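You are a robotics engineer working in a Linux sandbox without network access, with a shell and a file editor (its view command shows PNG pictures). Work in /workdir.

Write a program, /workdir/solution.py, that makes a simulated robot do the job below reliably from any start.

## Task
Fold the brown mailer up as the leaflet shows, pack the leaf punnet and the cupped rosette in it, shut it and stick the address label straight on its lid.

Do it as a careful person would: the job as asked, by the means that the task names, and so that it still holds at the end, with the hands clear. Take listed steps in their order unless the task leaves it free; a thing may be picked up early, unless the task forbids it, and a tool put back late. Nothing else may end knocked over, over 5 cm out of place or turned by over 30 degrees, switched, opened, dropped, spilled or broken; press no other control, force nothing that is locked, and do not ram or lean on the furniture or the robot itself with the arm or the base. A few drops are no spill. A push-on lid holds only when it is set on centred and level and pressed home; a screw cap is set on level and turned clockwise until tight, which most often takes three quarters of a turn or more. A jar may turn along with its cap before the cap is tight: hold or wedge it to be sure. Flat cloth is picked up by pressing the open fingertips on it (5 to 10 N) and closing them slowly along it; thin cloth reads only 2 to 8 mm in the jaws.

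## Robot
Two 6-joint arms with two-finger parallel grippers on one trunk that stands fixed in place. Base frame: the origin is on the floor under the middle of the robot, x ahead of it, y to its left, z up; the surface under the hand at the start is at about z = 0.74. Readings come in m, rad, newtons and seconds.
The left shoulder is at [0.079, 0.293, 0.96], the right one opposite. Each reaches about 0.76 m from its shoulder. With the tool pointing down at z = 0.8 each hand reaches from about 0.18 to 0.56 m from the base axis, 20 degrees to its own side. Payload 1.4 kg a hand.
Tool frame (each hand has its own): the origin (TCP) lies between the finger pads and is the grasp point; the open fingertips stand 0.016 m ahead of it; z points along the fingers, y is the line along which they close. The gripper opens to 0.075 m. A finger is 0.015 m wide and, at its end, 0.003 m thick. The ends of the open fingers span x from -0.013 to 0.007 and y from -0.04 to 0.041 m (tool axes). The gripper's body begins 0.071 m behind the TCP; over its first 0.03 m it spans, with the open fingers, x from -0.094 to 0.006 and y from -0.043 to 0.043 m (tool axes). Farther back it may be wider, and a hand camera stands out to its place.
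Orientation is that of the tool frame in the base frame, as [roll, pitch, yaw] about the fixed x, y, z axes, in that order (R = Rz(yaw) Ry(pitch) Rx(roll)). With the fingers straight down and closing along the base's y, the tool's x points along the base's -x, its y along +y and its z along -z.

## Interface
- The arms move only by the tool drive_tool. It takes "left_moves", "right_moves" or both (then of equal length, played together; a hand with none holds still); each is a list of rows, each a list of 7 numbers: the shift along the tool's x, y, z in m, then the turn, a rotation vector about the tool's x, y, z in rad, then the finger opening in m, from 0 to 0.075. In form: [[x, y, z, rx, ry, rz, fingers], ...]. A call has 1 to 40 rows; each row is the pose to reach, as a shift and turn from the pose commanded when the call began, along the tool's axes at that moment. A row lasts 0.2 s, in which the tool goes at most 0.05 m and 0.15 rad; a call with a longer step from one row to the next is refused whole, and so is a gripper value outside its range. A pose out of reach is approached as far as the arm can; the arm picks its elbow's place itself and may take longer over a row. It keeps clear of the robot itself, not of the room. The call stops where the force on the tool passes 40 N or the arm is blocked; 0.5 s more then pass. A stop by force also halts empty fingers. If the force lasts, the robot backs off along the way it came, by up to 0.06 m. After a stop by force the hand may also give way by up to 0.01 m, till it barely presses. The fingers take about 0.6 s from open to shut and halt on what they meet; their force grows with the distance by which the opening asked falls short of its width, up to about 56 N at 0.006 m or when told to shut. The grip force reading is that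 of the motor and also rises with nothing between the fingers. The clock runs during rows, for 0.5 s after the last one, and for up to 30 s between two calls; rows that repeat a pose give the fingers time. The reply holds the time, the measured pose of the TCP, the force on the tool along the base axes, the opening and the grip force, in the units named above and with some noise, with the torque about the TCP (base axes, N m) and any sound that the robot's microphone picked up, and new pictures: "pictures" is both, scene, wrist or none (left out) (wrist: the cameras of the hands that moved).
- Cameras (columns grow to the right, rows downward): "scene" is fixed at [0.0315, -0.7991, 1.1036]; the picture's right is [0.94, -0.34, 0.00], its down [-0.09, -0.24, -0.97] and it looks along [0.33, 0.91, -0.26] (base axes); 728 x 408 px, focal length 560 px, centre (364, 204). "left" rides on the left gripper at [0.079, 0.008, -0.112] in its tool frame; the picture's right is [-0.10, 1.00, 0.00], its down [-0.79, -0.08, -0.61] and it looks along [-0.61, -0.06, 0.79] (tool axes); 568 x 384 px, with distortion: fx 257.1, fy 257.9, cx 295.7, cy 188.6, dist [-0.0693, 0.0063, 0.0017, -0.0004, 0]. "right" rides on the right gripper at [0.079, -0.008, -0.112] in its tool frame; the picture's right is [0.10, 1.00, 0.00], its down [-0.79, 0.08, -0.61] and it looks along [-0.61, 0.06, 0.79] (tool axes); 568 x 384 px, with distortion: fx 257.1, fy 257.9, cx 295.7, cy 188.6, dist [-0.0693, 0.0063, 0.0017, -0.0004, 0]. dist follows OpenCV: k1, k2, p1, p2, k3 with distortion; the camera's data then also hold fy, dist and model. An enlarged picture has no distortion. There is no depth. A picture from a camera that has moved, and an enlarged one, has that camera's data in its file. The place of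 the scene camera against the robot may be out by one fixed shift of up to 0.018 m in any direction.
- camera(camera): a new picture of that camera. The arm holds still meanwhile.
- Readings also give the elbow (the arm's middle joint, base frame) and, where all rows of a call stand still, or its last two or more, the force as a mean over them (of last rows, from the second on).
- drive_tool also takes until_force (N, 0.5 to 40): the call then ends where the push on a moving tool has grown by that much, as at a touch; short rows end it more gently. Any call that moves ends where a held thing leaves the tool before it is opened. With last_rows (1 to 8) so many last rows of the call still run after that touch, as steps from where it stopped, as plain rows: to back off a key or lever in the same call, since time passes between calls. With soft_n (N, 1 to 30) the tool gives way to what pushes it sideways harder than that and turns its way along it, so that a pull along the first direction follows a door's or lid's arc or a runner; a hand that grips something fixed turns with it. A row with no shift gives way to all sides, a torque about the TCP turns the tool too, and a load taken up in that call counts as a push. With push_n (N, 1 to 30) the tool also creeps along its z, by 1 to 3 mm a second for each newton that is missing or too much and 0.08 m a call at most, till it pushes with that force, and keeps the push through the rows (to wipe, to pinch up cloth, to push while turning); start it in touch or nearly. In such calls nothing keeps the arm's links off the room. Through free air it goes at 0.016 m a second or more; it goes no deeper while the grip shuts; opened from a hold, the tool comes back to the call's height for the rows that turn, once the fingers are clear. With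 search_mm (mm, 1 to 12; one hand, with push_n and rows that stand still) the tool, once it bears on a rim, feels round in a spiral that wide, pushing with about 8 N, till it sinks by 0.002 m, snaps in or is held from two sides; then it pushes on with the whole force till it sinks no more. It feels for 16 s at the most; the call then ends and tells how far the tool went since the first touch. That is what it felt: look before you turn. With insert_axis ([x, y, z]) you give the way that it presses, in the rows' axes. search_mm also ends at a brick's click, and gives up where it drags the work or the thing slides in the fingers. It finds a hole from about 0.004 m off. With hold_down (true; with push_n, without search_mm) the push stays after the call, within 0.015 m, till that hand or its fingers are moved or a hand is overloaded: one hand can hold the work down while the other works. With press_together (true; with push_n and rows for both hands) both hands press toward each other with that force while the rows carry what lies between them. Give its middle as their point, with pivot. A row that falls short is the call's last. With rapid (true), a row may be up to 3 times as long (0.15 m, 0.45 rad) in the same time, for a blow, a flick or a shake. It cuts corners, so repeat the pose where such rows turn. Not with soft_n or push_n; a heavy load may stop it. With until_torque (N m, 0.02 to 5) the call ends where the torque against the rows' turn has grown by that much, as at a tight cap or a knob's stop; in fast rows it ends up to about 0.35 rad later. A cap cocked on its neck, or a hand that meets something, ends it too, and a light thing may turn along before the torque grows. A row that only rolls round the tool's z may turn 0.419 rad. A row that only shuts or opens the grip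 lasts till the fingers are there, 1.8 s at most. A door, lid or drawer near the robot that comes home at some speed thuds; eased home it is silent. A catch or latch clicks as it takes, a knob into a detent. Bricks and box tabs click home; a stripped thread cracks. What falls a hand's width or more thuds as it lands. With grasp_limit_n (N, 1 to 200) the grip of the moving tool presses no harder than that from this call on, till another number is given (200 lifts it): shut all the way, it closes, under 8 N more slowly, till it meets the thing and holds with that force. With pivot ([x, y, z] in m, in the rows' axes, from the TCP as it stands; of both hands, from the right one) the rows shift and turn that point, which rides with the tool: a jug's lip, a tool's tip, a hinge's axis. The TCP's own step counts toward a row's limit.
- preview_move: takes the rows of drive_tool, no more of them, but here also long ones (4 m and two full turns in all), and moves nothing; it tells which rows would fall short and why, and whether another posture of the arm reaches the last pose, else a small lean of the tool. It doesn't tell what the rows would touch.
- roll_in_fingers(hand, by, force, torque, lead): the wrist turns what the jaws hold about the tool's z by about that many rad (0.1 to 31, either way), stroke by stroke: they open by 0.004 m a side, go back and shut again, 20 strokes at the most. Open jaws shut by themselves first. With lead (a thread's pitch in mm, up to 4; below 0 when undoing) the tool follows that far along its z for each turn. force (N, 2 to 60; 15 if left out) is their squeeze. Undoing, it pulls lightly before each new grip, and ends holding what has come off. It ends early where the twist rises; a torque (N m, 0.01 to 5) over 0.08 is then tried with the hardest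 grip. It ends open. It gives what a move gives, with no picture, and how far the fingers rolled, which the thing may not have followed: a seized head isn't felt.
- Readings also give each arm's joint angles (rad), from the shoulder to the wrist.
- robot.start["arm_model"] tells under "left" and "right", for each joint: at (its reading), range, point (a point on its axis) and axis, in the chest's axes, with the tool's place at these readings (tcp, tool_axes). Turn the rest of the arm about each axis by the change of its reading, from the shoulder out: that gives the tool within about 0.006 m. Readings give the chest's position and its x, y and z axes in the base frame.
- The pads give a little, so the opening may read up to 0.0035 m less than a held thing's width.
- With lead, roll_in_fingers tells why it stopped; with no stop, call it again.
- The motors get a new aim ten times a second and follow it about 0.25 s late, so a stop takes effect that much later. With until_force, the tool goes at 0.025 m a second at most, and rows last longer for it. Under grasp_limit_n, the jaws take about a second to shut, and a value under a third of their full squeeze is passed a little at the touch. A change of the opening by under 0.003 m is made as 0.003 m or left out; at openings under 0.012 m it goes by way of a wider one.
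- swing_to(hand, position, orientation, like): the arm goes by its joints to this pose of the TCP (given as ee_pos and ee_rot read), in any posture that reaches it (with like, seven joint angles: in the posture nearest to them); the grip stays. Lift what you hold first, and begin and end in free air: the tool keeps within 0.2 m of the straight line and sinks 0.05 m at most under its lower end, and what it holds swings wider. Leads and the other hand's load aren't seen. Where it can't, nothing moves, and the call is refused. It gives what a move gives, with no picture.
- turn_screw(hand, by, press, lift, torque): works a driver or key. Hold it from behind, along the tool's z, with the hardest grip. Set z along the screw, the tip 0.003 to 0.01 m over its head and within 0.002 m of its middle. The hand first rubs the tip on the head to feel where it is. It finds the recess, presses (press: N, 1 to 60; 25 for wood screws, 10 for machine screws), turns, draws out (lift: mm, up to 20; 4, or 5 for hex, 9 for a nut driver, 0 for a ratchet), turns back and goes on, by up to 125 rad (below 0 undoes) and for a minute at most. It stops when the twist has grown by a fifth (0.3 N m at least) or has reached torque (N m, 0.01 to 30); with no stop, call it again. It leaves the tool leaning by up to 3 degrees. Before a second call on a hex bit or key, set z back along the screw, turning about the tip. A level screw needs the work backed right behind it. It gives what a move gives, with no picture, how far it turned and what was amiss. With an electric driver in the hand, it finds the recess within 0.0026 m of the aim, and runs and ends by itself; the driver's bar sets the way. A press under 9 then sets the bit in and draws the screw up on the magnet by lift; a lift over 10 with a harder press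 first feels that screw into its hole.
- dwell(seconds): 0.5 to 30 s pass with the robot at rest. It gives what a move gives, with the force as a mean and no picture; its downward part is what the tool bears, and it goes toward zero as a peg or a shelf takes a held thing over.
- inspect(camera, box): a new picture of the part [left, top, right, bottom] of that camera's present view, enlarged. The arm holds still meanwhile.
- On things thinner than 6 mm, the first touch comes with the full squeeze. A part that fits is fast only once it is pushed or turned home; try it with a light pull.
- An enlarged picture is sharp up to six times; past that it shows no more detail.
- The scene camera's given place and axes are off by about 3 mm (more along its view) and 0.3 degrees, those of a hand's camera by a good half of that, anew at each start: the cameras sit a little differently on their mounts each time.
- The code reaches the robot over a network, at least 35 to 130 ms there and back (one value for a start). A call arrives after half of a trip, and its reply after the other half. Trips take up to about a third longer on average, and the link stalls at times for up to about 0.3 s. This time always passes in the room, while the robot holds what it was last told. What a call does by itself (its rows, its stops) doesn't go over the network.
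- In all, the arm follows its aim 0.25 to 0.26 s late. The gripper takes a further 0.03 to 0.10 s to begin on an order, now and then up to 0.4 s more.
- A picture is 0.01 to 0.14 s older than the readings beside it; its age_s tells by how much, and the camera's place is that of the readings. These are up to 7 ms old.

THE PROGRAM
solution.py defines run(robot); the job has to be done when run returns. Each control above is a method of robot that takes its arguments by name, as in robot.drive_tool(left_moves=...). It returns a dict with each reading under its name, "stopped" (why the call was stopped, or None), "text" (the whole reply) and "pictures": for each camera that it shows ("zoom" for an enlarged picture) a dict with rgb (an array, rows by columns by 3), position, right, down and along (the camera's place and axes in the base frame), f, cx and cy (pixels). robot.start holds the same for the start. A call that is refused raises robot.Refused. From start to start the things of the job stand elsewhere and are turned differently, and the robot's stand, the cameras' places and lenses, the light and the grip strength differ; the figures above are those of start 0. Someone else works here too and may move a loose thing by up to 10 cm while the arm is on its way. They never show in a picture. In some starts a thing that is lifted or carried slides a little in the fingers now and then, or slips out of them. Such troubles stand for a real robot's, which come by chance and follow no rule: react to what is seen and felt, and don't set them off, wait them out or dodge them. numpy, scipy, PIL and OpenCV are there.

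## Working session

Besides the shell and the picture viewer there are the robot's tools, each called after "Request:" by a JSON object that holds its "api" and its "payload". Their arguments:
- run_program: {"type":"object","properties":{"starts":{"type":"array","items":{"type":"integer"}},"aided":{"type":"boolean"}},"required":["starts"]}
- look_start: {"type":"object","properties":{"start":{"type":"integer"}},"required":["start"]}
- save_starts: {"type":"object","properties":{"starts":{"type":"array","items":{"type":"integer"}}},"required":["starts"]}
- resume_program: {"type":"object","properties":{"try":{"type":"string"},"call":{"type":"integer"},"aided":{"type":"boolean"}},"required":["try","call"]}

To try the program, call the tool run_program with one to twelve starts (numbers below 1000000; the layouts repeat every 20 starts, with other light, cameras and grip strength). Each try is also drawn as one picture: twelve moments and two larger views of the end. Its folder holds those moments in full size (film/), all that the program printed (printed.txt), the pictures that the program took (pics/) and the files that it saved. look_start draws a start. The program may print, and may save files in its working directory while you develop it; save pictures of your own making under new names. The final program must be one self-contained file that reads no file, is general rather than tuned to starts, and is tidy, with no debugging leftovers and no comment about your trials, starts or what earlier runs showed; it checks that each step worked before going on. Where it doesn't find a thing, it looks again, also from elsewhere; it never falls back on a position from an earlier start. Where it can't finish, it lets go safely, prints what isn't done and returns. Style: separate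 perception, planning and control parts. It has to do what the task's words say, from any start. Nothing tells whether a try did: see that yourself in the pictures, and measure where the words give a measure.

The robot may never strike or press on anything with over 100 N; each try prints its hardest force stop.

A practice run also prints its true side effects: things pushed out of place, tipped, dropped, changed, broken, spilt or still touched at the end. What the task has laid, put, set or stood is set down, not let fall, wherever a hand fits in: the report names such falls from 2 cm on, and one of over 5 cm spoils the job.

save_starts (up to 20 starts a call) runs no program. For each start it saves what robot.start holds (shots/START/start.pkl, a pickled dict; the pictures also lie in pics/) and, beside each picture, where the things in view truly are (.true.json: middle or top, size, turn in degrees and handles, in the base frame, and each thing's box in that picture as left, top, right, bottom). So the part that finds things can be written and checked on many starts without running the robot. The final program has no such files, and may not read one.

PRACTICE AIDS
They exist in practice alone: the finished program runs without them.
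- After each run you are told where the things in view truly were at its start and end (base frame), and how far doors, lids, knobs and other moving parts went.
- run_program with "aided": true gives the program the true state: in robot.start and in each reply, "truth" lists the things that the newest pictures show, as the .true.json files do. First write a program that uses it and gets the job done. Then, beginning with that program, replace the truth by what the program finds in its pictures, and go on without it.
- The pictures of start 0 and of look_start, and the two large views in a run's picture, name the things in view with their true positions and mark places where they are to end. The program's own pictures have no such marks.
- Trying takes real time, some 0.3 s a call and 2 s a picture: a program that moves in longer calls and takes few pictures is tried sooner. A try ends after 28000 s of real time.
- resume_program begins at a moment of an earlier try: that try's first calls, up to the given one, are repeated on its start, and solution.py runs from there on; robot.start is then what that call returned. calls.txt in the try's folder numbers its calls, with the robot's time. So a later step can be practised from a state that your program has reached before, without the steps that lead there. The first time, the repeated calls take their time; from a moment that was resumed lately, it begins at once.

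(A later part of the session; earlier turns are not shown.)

```bash
cd /workdir; cat src/f_ctl.py dev/common2.py dev/e3.py dev/spy.py dev/build.py dev/off.py
```

```text
# ======================================================================
# Control
# ======================================================================

OPEN = 0.075
STIFFNESS = np.array([80.0, 80.0, 80.0, 10.0, 10.0, 10.0])
FRICTION = np.array([0.38, 0.18, 0.39, 0.78, 0.78, 0.75]) * DEG
FRICTION_PER_TORQUE = np.array([0.0, 0.14, 0.12, 0.0, 0.0, 0.0]) * DEG


class Arm:
    """What is known of one arm, and the commands that make up for its friction."""

    def __init__(self, hand, reply):
        self.hand = hand
        self.calibration = Calibration(hand)
        self.commanded = read_pose(reply, hand)
        self.joints = inverse(hand, self.commanded)
        self.aim = self.joints.copy()
        self.sense = np.zeros(6)
        self.bias = np.zeros(6)
        self.push = np.zeros(3)
        self.opening = self.width = reply[hand + "_grip_width"]
        self.goal = self.tool()

    def tool(self):
        """The true pose of the TCP."""
        return self.calibration.tool(self.joints, self.sense, self.load(self.joints, self.push))

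    def load(self, q, push):
        """The torque that bends each joint."""
        return gravity_torque(self.hand, q) - push @ jacobian(self.hand, q)[:3]

    def tip(self):
        return apply(self.tool(), TIP)

    def lag(self):
        """How far the fingertips have stayed from where they were sent."""
        return self.tip() - apply(self.goal, TIP)

    def reading_for(self, T):
        q = inverse(self.hand, T)
        return q - self.calibration.error(q, self.sense)

    def margin(self, T):
        return joint_margin(self.reading_for(T))

    def command_for(self, T, push):
        """The pose to command next so that the TCP truly goes to T and the fingertips push with that force."""
        q0 = inverse(self.hand, T)
        if joint_margin(q0) < -0.15:
            raise Trouble(f"the {self.hand} arm cannot reach that pose")
        aim = q0 - self.calibration.error(q0, 0)
        self.sense = np.clip(self.sense + (aim - self.aim) / 0.0015, -1, 1)
        self.aim, self.goal, self.push = aim, T, np.asarray(push, float)
        friction = FRICTION + FRICTION_PER_TORQUE * np.abs(self.load(q0, self.push))
        q = aim + self.sense * (friction + self.calibration.values[6:12]) + self.bias
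        q += self.push @ jacobian(self.hand, q0)[:3] * (1 / STIFFNESS + self.calibration.sag)
        return forward(self.hand, np.clip(q, JOINT_LOW + 0.004, JOINT_HIGH - 0.004))

    def shortfall(self):
        """By how much each joint's reading falls short of its aim."""
        return self.aim + self.sense * self.calibration.values[6:12] - self.joints

    def trim(self, gain=1.0, limit=np.inf):
        """Lean the commands on by what the joints fell short."""
        short = self.shortfall()
        short[np.abs(short) < 0.0012] = 0
        back = (short * self.sense < 0) | (np.abs(self.sense) < 1)
        self.sense = np.where(back & (short != 0), np.sign(short), self.sense)
        self.bias = np.clip(self.bias + gain * np.where(back, 0, short), -limit, limit)

    def start_afresh(self):
        """Take the measured pose as the commanded one, as the robot does after a stop."""
        self.commanded, self.aim = forward(self.hand, self.joints), self.joints.copy()
        self.sense, self.bias, self.push = np.zeros(6), np.zeros(6), np.zeros(3)
        self.goal = self.tool()

    def update(self, reply):
        self.joints = inverse(self.hand, read_pose(reply, self.hand))
        self.width = reply[self.hand + "_grip_width"]
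        self.force = np.array(reply[self.hand + "_contact_force"])


class Rig:
    """Moves the hands along true poses and takes pictures with true camera poses."""

    def __init__(self, robot):
        self.robot = robot
        self.arms = {h: Arm(h, robot.start) for h in HANDS}
        self.reply = robot.start
        self.heard = []

    def __getitem__(self, hand):
        return self.arms[hand]

    def play(self, tracks, openings=None, pushes=None, **options):
        """Run one true pose a row for each hand in `tracks`; shorter tracks wait at their end."""
        count = max(len(track) for track in tracks.values())
        commands = {}
        for hand, track in tracks.items():
            arm = self.arms[hand]
            widths = (openings or {}).get(hand, arm.opening)
            widths = list(np.atleast_1d(widths))
            forces = list(np.atleast_2d((pushes or {}).get(hand, arm.push)))
            rows = zip(*((list(items) + [items[-1]] * count)[:count] for items in (track, forces, widths)))
            commands[hand] = [(arm.command_for(T, F), float(np.clip(w, 0, OPEN))) for T, F, w in rows]
        commands = self._within_row_limits(commands)
        count = len(next(iter(commands.values())))
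        for first in range(0, count, 40):
            moves = {}
            for hand, rows in commands.items():
                arm, rows = self.arms[hand], rows[first:first + 40]
                back = inv(arm.commanded)
                moves[hand + "_moves"] = [[*map(float, untwist(back @ T)), w] for T, w in rows]
                arm.commanded, arm.opening = rows[-1]
            self._take(self.robot.drive_tool(**moves, **options))
            if self.reply["stopped"] or "short" in self.reply["text"]:
                for hand in HANDS:
                    if self.reply["stopped"] or hand + " hand out of reach" in self.reply["text"]:
                        self.arms[hand].start_afresh()
                return False
        return True

    def _within_row_limits(self, commands):
        last = {h: self.arms[h].commanded for h in commands}
        split = {h: [] for h in commands}
        for rows in zip(*commands.values()):
            steps = [untwist(inv(last[h]) @ T) for h, (T, _) in zip(commands, rows)]
            parts = int(max(max(np.linalg.norm(s[:3]) / 0.047, np.linalg.norm(s[3:]) / 0.14) for s in steps)) + 1
            for h, (T, width) in zip(commands, rows):
                split[h] += [(blend(last[h], T, k / parts, np.zeros(3)), width) for k in range(1, parts + 1)]
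                last[h] = T
        return split

    def _take(self, reply):
        self.reply = reply
        for arm in self.arms.values():
            arm.update(reply)

    def line(self, hand, poses, speed):
        """Rows that take the fingertips straight through the given poses, at `speed` in m/s."""
        rows, last = [], self.arms[hand].goal
        for T in poses:
            way = np.linalg.norm(apply(T, TIP) - apply(last, TIP))
            turn = np.linalg.norm(to_rotvec(last[:3, :3].T @ T[:3, :3]))
            count = int(max(way / (0.2 * speed), turn / min(0.11, 1.2 * speed))) + 1
            rows += [blend(last, T, k / count) for k in range(1, count + 1)]
            last = T
        return rows

    def swing(self, hand, poses):
        """Rows that go through the given poses evenly in the joints."""
        rows, last = [], inverse(hand, self.arms[hand].goal)
        for T in poses:
            q = inverse(hand, T)
            count = int(np.abs(q - last).max() / 0.08) + 1
            rows += [forward(hand, last + (q - last) * k / count) for k in range(1, count + 1)]
            last = q
        return rows

    def eased(self, hand, rows):
        """The same rows with a gentle end."""
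        before = rows[-2] if len(rows) > 1 else self.arms[hand].goal
        return rows[:-1] + [blend(before, rows[-1], t) for t in (0.6, 0.9, 1.0, 1.0)]

    def move(self, hand, *poses, speed=0.08, opening=None, **options):
        rows = self.eased(hand, self.line(hand, poses, speed))
        return self.play({hand: rows}, None if opening is None else {hand: opening}, **options)

    def settle(self, hand, tolerance=0.0008, tries=4, limit=0.03):
        """Trim the commands till the fingertips are where they were sent."""
        arm = self.arms[hand]
        for _ in range(tries):
            if np.linalg.norm(arm.lag()) < tolerance:
                return True
            arm.trim(limit=limit)
            self.play({hand: [arm.goal] * 2})
        return np.linalg.norm(arm.lag()) < tolerance

    def grip(self, hand, opening, rows=4, **options):
        return self.play({hand: [self.arms[hand].goal] * rows}, {hand: opening}, **options)

    def look(self, camera, box=None):
        """A new picture, enlarged if a box is given, with the true pose of its camera."""
        if box is None:
            picture = Picture(self.robot.camera(camera=camera)["pictures"][camera])
        else:
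            picture = Picture(self.robot.inspect(camera=camera, box=[int(b) for b in box])["pictures"]["zoom"])
        if camera in HANDS:
            arm = self.arms[camera]
            picture.hand, picture.joints, picture.sense = camera, arm.joints.copy(), arm.sense.copy()
            picture.mount = inv(forward(camera, arm.joints)) @ picture.pose
            picture.pose = arm.tool() @ arm.calibration.mount_error @ picture.mount
        mask_hands(picture, self.arms)
        return picture

def mask_hands(p,arms):
    p.free[:4]=p.free[-4:]=0; p.free[:,:4]=p.free[:,-4:]=0
SHORT={'front wall':'F','back wall':'B','lid':'L','tuck flap':'T'}
LONG={'front wall':'front','back wall':'back','lid':'lid','tuck flap':'tuck'}
for _s in('left','right'):
    for _n,_k,_l in(('outer wall','o','outer'),('wall top','t','top'),('inner wall','i','inner'),('front ear','fe','front ear'),('back ear','be','back ear'),('lid wing','w','wing')): SHORT[_s+' '+_n]=_s[0]+_k; LONG[_s+' '+_n]=_s+' '+_l
def lean(yaw,toward=0.0,by=0.0): return from_rotvec(np.cross(Z,heading(toward*DEG))*by*DEG)@rot_z(yaw*DEG)@DOWN
def angles(robot): return ' '.join(f"{SHORT[n]}={t['now']:.0f}" for n,t in sorted(robot.truth.items()) if n in SHORT and abs(t['now'])>1.5)
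def where(robot):
    m=robot.truth.get('brown mailer'); return m and (m['centre'],m['yaw'],m['tilt'])
def lineage_of(n):
    n=PANELS[n].parent; return [] if n is None else [n]+lineage_of(n)
def about(p,axis,a):
    R=from_rotvec(unit(axis)*a*DEG); p=np.array(p,float)*MM; return pose(R,p-R@p)
def flat_pose(x,y,yaw): return pose(rot_z(yaw*DEG),[x,y,.7415])
def other(h): return 'left' if h=='right' else 'right'
def describe(L,h,T):
    R=rot_z(-yaw_of(L.M.pose))@T[:3,:3]; by=np.arccos(-R[2,2]); to=np.arctan2(-R[1,2],-R[0,2]); x=(from_rotvec(np.cross(Z,heading(to))*-by)@R)[:,0]
    return '(%d,%d,%d)'%(np.arctan2(-x[1],-x[0])/DEG%360,to/DEG%360,by/DEG)
class Lab:
    def __init__(s,robot,rig,M,things):
        s.robot,s.rig,s.M=robot,rig,M; s.things={n:(T,cuboid(*np.ptp(b.corners,axis=0),b.thickness) if isinstance(b,Slab) else cuboid(*(2*np.array(b)))) for n,(T,b) in things.items()}; s.pics='both'
    def P(s,R,p,pt=TIP): return s.M.pose@tip_pose(R,np.array(p,float)*MM,pt)
    def F(s,f): return np.array(f,float)@s.M.pose[:3,:3].T
    def loc(s,h,pt=TIP): return (apply(inv(s.M.pose)@s.rig[h].tool(),pt)*1000).round(0)
    def force(s,h): return (s.rig[h].force@s.M.pose[:3,:3]).round(0)
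    def balls(s,h): a=s.rig[h]; return arm_balls(h,inverse(h,a.tool()),a.width)
    def judge(s,h,o=None): return Judge(s.rig[h],s.things,s.balls(other(h)) if o is None else o)
    def room(s,h,g): return Room(h,{'table':TABLE,'plinth':PLINTH}|s.things|s.M.boxes(),s.balls(other(h)),g)
    def go(s,h,T,g=None):
        a=s.rig[h]; g=a.opening if g is None else g; q=inverse(h,T); assert a.margin(T)>0,('margin',a.margin(T),q)
        way=s.room(h,max(g,a.width)).way(inverse(h,a.goal),q)
        s.rig.play({h:s.rig.eased(h,s.rig.swing(h,[forward(h,q) for q in way]))},{h:g},{h:[0,0,0]})
    def path(s,h,Ts,speed=0.04,g=None,f=None,ease=True,**o):
        rows=s.rig.line(h,Ts,speed); rows=s.rig.eased(h,rows) if ease else rows
        return s.rig.play({h:rows},None if g is None else {h:g},None if f is None else {h:s.F(f)},**o)
    def press(s,h,f): s.rig.play({h:[s.rig[h].goal]*5},None,{h:[[0,0,-f*k] for k in (.2,.45,.7,1,1)]})
    def unhold(s,h,up=40):
        a=s.rig[h]; s.rig.play({h:[a.goal]*3+s.rig.line(h,[shift([0,0,up*MM])@a.goal],0.06)},None,{h:[a.push*.6,a.push*.3,[0,0,0]]})
    def park(s,h):
        k=1 if h=='right' else -1; s.go(h,tip_pose(rot_z(k*0.3)@DOWN,[0.28,-k*0.33,0.93]))
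    def see(s,tag='',move=True):
        r=s.robot; r.drive_tool(**{h+'_moves':[[0,0,0,0,0,0,s.rig[h].opening]] for h in HANDS},pictures='both'); s.take(move); print(tag,f'#{r.calls}',angles(r),(s.M.pose[:2,3]*1000).round(1),round(yaw_of(s.M.pose)/DEG,1),(where(r) or [0,0,'?'])[2])
    def take(s,move=True):
        T=s.robot.truth; s.M=s.M.folded({LONG[n]:t['now']*DEG for n,t in T.items() if n in LONG})
        if move and 'brown mailer' in T and T['brown mailer']['tilt']<5:
            m=T['brown mailer']; yaw=m['yaw']*DEG; yaw+=np.pi*(np.sin(yaw)>0)
            Q=Mailer(np.eye(4),s.M.angles).poses(); A=[np.zeros(3)]; Bs=[m['centre']]
            for n,t in T.items():
                if n in LONG and all(abs(s.M.angles[x])<0.02 for x in lineage_of(LONG[n])):
                    k=LONG[n]; p=PANELS[k].crease+[0,(-0.081 if 'front' in k else 0.081) if 'ear' in k else 0.159 if 'wing' in k else 0,0]
                    A.append(apply(Q[k],p)); Bs.append(t['pivot'])
            A=np.array(A); Bs=np.array(Bs)
            r=least_squares(lambda x:np.r_[(A@rot_z(x[2]).T+[x[0],x[1],0]-Bs)[:,:2].ravel(),0.06*(x[2]-yaw)],[*m['centre'][:2],yaw]).x
            s.M.pose=pose(rot_z(r[2]),[r[0],r[1],0.7415])
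    def save(s,name): checkpoint(s.robot,name,s.rig,s.M,s.things)
    def plan(s,h,keys,o=None,verbose=True):
        J=s.judge(h,o); S=Stroke(J,keys)
        if verbose:
            worst={}
            for T,k in S.rows:
                for n,c in J.parts(T[None],k.opening,k.slabs()).items(): worst[n]=max(worst.get(n,0),c[0])
            print(' plan %.1f'%S.cost,len(S.rows),'rows',*[describe(s,h,T) for T,k in S.samples(6)],{n:round(float(c),1) for n,c in worst.items() if c>0.5})
        return S
    def run(s,S,start=True):
        h=S.hand; rows=[]
        if start: s.go(h,S.rows[0][0],S.rows[0][1].opening)
        for j,(T,k) in enumerate(S.rows):
            rows.append((T,k))
            if k.stop or j==len(S.rows)-1:
                s.rig.play({h:[x[0] for x in rows]},{h:[x[1].opening for x in rows]},{h:[x[1].force() for x in rows]},**({'pictures':s.pics} if k.stop else {})); rows=[]
                if k.stop: print('  ',s.loc(h,k.tool),(apply(inv(s.M.pose),k.place())*1000).round(0),s.force(h),'%.0f'%(s.rig[h].width*1000),angles(s.robot),where(s.robot))
def lab(robot):
    robot,rig,M,things=restore(robot); return Lab(robot,rig,M,things)
def pinch_ways(M,panel,into,spread=66,skew=0):
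    """level-frame orientations with the pads on the panel's faces, pointing about along `into` (flat axes)"""
    Q=rot_z(-yaw_of(M.pose))@M.poses()[panel][:3,:3]; z=unit(into); R=np.column_stack([np.cross(Z,z),Z,z])
    a=np.arange(-spread,spread+1,6)*DEG; W=Q@rot_z(a)@R; return np.concatenate([W,W@rot_z(np.pi)])
def sgn(h): return 1 if h=='right' else -1

def mask_hands(p,arms):
    g=p.rgb.astype(np.float32); s=(g[...,0]-g[...,2])/(g[...,0]+g[...,2]+10); d=(cv2.GaussianBlur(s,(0,0),1.5)<0.08).astype(np.uint8)
    if p.hand and p.dist is not None:
        d[:130]=0; d[265:]=1; p.free=(cv2.dilate(d,np.ones((9,9)))==0).astype(np.float32)
    p.free[:4]=p.free[-4:]=0; p.free[:,:4]=p.free[:,-4:]=0

def survey(rig):
    table=0.74
    park={h:tip_pose(rot_z(s*0.3)@DOWN,[0.30,-s*0.27,0.93]) for h,s in (('left',-1),('right',1))}
    rig.play({h:rig.eased(h,rig.swing(h,[park[h]])) for h in HANDS},{h:OPEN for h in HANDS})
    sight=[]; blank=None; lags={h:[] for h in HANDS}
    for h,s in (('right',1),('left',-1)):
        arm=rig[h]
        T=tip_pose(rot_z(s*1.0)@rot_y(-0.2)@DOWN,[0.29,-s*0.16,0.94])
        rig.play({h:rig.eased(h,rig.swing(h,[T]))}); p=rig.look(h)
        fits=[fit_blank(p,B,0) for B in search_blank(p,table)]; f=max(fits,key=lambda f:f.matched)
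        print(h,[(x.matched,round(x.share,2)) for x in fits])
        assert f.good
        sight.append((p,f))
        if blank is None:
            B=p.pose@f.pose; blank=pose(rot_z(np.arctan2(B[1,0],B[0,0])),[B[0,3],B[1,3],table+CARD/2])
        cal,blank=calibrate(sight,blank,table); arm.calibration=cal[h]; arm.goal=arm.tool()
        for k,(yaw,tx,ty,u,v,w) in enumerate(((0.9,0,-0.3,0.12,-0.02,0.13),(1.5,0.3,-0.1,0.1,0.06,0.09),(1.7,-0.4,-0.5,0.07,0.05,0.1),(0.9,-0.5,-0.1,0.04,0.0,0.08),(0.1,-0.2,-0.4,0.02,-0.02,0.11),(0.1,0.5,-0.2,0.0,0.0,0.07),(0.7,0.35,-0.55,0.05,0.0,0.06),(1.0,0,0,0.1,0.0,0.07))):
            T=tip_pose(rot_z(s*yaw)@rot_y(ty)@rot_x(s*tx)@DOWN,apply(blank,[s*u,v,w]))
            if arm.margin(T)<0.05: print('skip',k); continue
            rig.play({h:rig.eased(h,rig.swing(h,[T]))}); p=rig.look(h)
            lags[h].append((arm.sense.copy(),arm.shortfall()))
            f=fit_blank(p,blank,(3.2 if k<2 else 1.6)*DEG); D=untwist(inv(p.pose)@blank@inv(f.pose))
            print(h,k,f.matched,round(f.share,2),'pred err',(D[:3]*1000).round(1),(D[3:]/DEG).round(2),'short',(arm.shortfall()*arm.sense/DEG).round(1))
            if f.good: sight.append((p,f))
            if k<3 or k==7: cal,blank=calibrate(sight,blank,table); arm.calibration=cal[h]; arm.goal=arm.calibration.tool(arm.aim,0)
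        arm.friction+=np.median([a*b for a,b in lags[h]],0); print('friction',arm.friction/DEG)
        rig.play({h:rig.eased(h,rig.swing(h,[park[h]]))})
    cal,blank=calibrate(sight,blank,table)
    for h in HANDS: rig[h].calibration=cal[h]; rig[h].goal=cal[h].tool(rig[h].aim,0); print(h,cal[h].values[:15]/DEG,cal[h].values[15:18]*1000)
    print('blank',blank[:3,3]*1000,np.arctan2(blank[1,0],blank[0,0])/DEG)
    return blank

def run(robot):
    robot=Spy(robot); rig=Rig(robot); blank=survey(rig)
    checkpoint(robot,'cal',rig,blank)
    h='right'; arm=rig[h]; cam=Picture(robot.start['pictures']['scene'])
    for which,g in (('y',0.075),('x',0.075),('x',0.0)):
        p=np.array([0.36,-0.36,0.93]); d=unit(cam.pose[:3,3]-p-[0,0,0.04]); z=unit(-Z+d*d[2])
        R=axes(z,np.cross(d,z)*-1 if which=='y' else d)
        if arm.margin(tip_pose(R,p))<0: R=R@rot_z(np.pi)
        rig.play({h:rig.eased(h,rig.swing(h,[tip_pose(R,p)]))},{h:g}); rig.settle(h)
        x,y=cam.project(p+[0,0,0.07]); z1=rig.look('scene',[x-150,y-85,x+150,y+85]); x,y=cam.project(p+[0,0,0.02]); z2=rig.look('scene',[x-62,y-35,x+62,y+35])
        keep(f'por_{which}{g}',(z1,z2,arm.tool(),rig.look(h)))
    rng=np.random.default_rng(0); R=rot_z(1.0)@rot_y(-0.3)@DOWN; p=apply(blank,[0.1,0,0.06])
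    rig.play({h:rig.eased(h,rig.swing(h,[tip_pose(R,p)]))})
    for k in range(16):
        d=unit(rng.normal(size=3))*(0.03,0.01,0.004,0.002)[k//4]; p=p+d*[1,1,0.6]
        rig.move(h,tip_pose(R,p),speed=0.04); a=arm.lag()*1000; n=robot.calls; rig.settle(h); print(a.round(1),(arm.lag()*1000).round(1),robot.calls-n,(arm.bias/DEG).round(1))

import pickle,base64,zlib
np.set_printoptions(precision=2,suppress=True,linewidth=170)
class Spy:
    def __init__(s,robot,calls=0): s._r=robot; s.calls=calls; s.start=robot.start; s.Refused=robot.Refused; s.truth={}
    def __getattr__(s,n):
        f=getattr(s._r,n)
        def g(**k):
            r=f(**k); s.calls+=1
            with open('log.txt','a') as o: o.write(f"#{s.calls} {n} { {a:(len(b) if isinstance(b,list) else b) for a,b in k.items()} }\n"+'\n'.join(l for l in r['text'].split('\n') if 'truth' not in l)[:1500]+'\n')
            if r.get('truth') and r.get('pictures'): s.truth={t['name'].replace('brown mailer ',''):t for t in r['truth']}
            if r.get('stopped') or 'short' in r['text']: print('  !!',s.calls,r.get('stopped'),[l[:200] for l in r['text'].split('\n') if 'short' in l])
            for l in r['text'].split('\n'):
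                if 'sound' in l or 'click' in l or 'thud' in l or 'heard' in l: print('  ~~',s.calls,l[:150])
            return r
        return g
def _plain(o):
    if isinstance(o,Spy): return None
    if type(o).__module__==Spy.__module__: return ('@',type(o).__name__,{k:_plain(v) for k,v in o.__dict__.items() if k!='reply'})
    if isinstance(o,dict): return {k:_plain(v) for k,v in o.items()}
    if isinstance(o,(list,tuple)): return type(o)(_plain(v) for v in o)
    return o
def _rich(o):
    if isinstance(o,tuple) and len(o)==3 and isinstance(o[0],str) and o[0]=='@':
        x=object.__new__(globals()[o[1]]); x.__dict__.update({k:_rich(v) for k,v in o[2].items()}); return x
    if isinstance(o,dict): return {k:_rich(v) for k,v in o.items()}
    if isinstance(o,(list,tuple)): return type(o)(_rich(v) for v in o)
    return o
def keep(name,o): open(name+'.pkz','wb').write(zlib.compress(pickle.dumps(_plain(o)),1))
def fetch(f): return _rich(pickle.loads(zlib.decompress(open(f,'rb').read())))
def checkpoint(robot,name,*o): keep('ck_'+name,(robot.calls,o)); print('checkpoint',name,'call',robot.calls)
def restore(robot):
    calls,o=_rich(pickle.loads(zlib.decompress(base64.b64decode(CHECKPOINT))))
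    robot=Spy(robot,calls); rig=o[0]; rig.robot=robot; rig.reply=robot.start
    for a in rig.arms.values(): a.__dict__.setdefault('push',np.zeros(3))
    return (robot,)+tuple(o)
import sys,glob,base64
src=''.join(open(f).read() for f in sorted(glob.glob('/workdir/src/*.py')))+open('/workdir/dev/spy.py').read()
open('/workdir/dev/lib.py','w').write(src)
for a in sys.argv[1:]:
    src+=('\nCHECKPOINT=%r\n'%base64.b64encode(open(a,'rb').read()) if a.endswith('.pkz') else open(a).read())
if sys.argv[1:]: open('/workdir/solution.py','w').write(src); compile(src,'s','exec')
# offline: python3 off.py ck e  -> calls plan(L)
import sys,time; exec(open('lib.py').read()); exec(open('common2.py').read())
def load(f):
    calls,(rig,M,things)=fetch(f); return Lab(None,rig,M,things)
if __name__=='__main__':
    exec(open(sys.argv[2]).read()); t=time.time(); plan(load(sys.argv[1])); print('%.1fs'%(time.time()-t))
```

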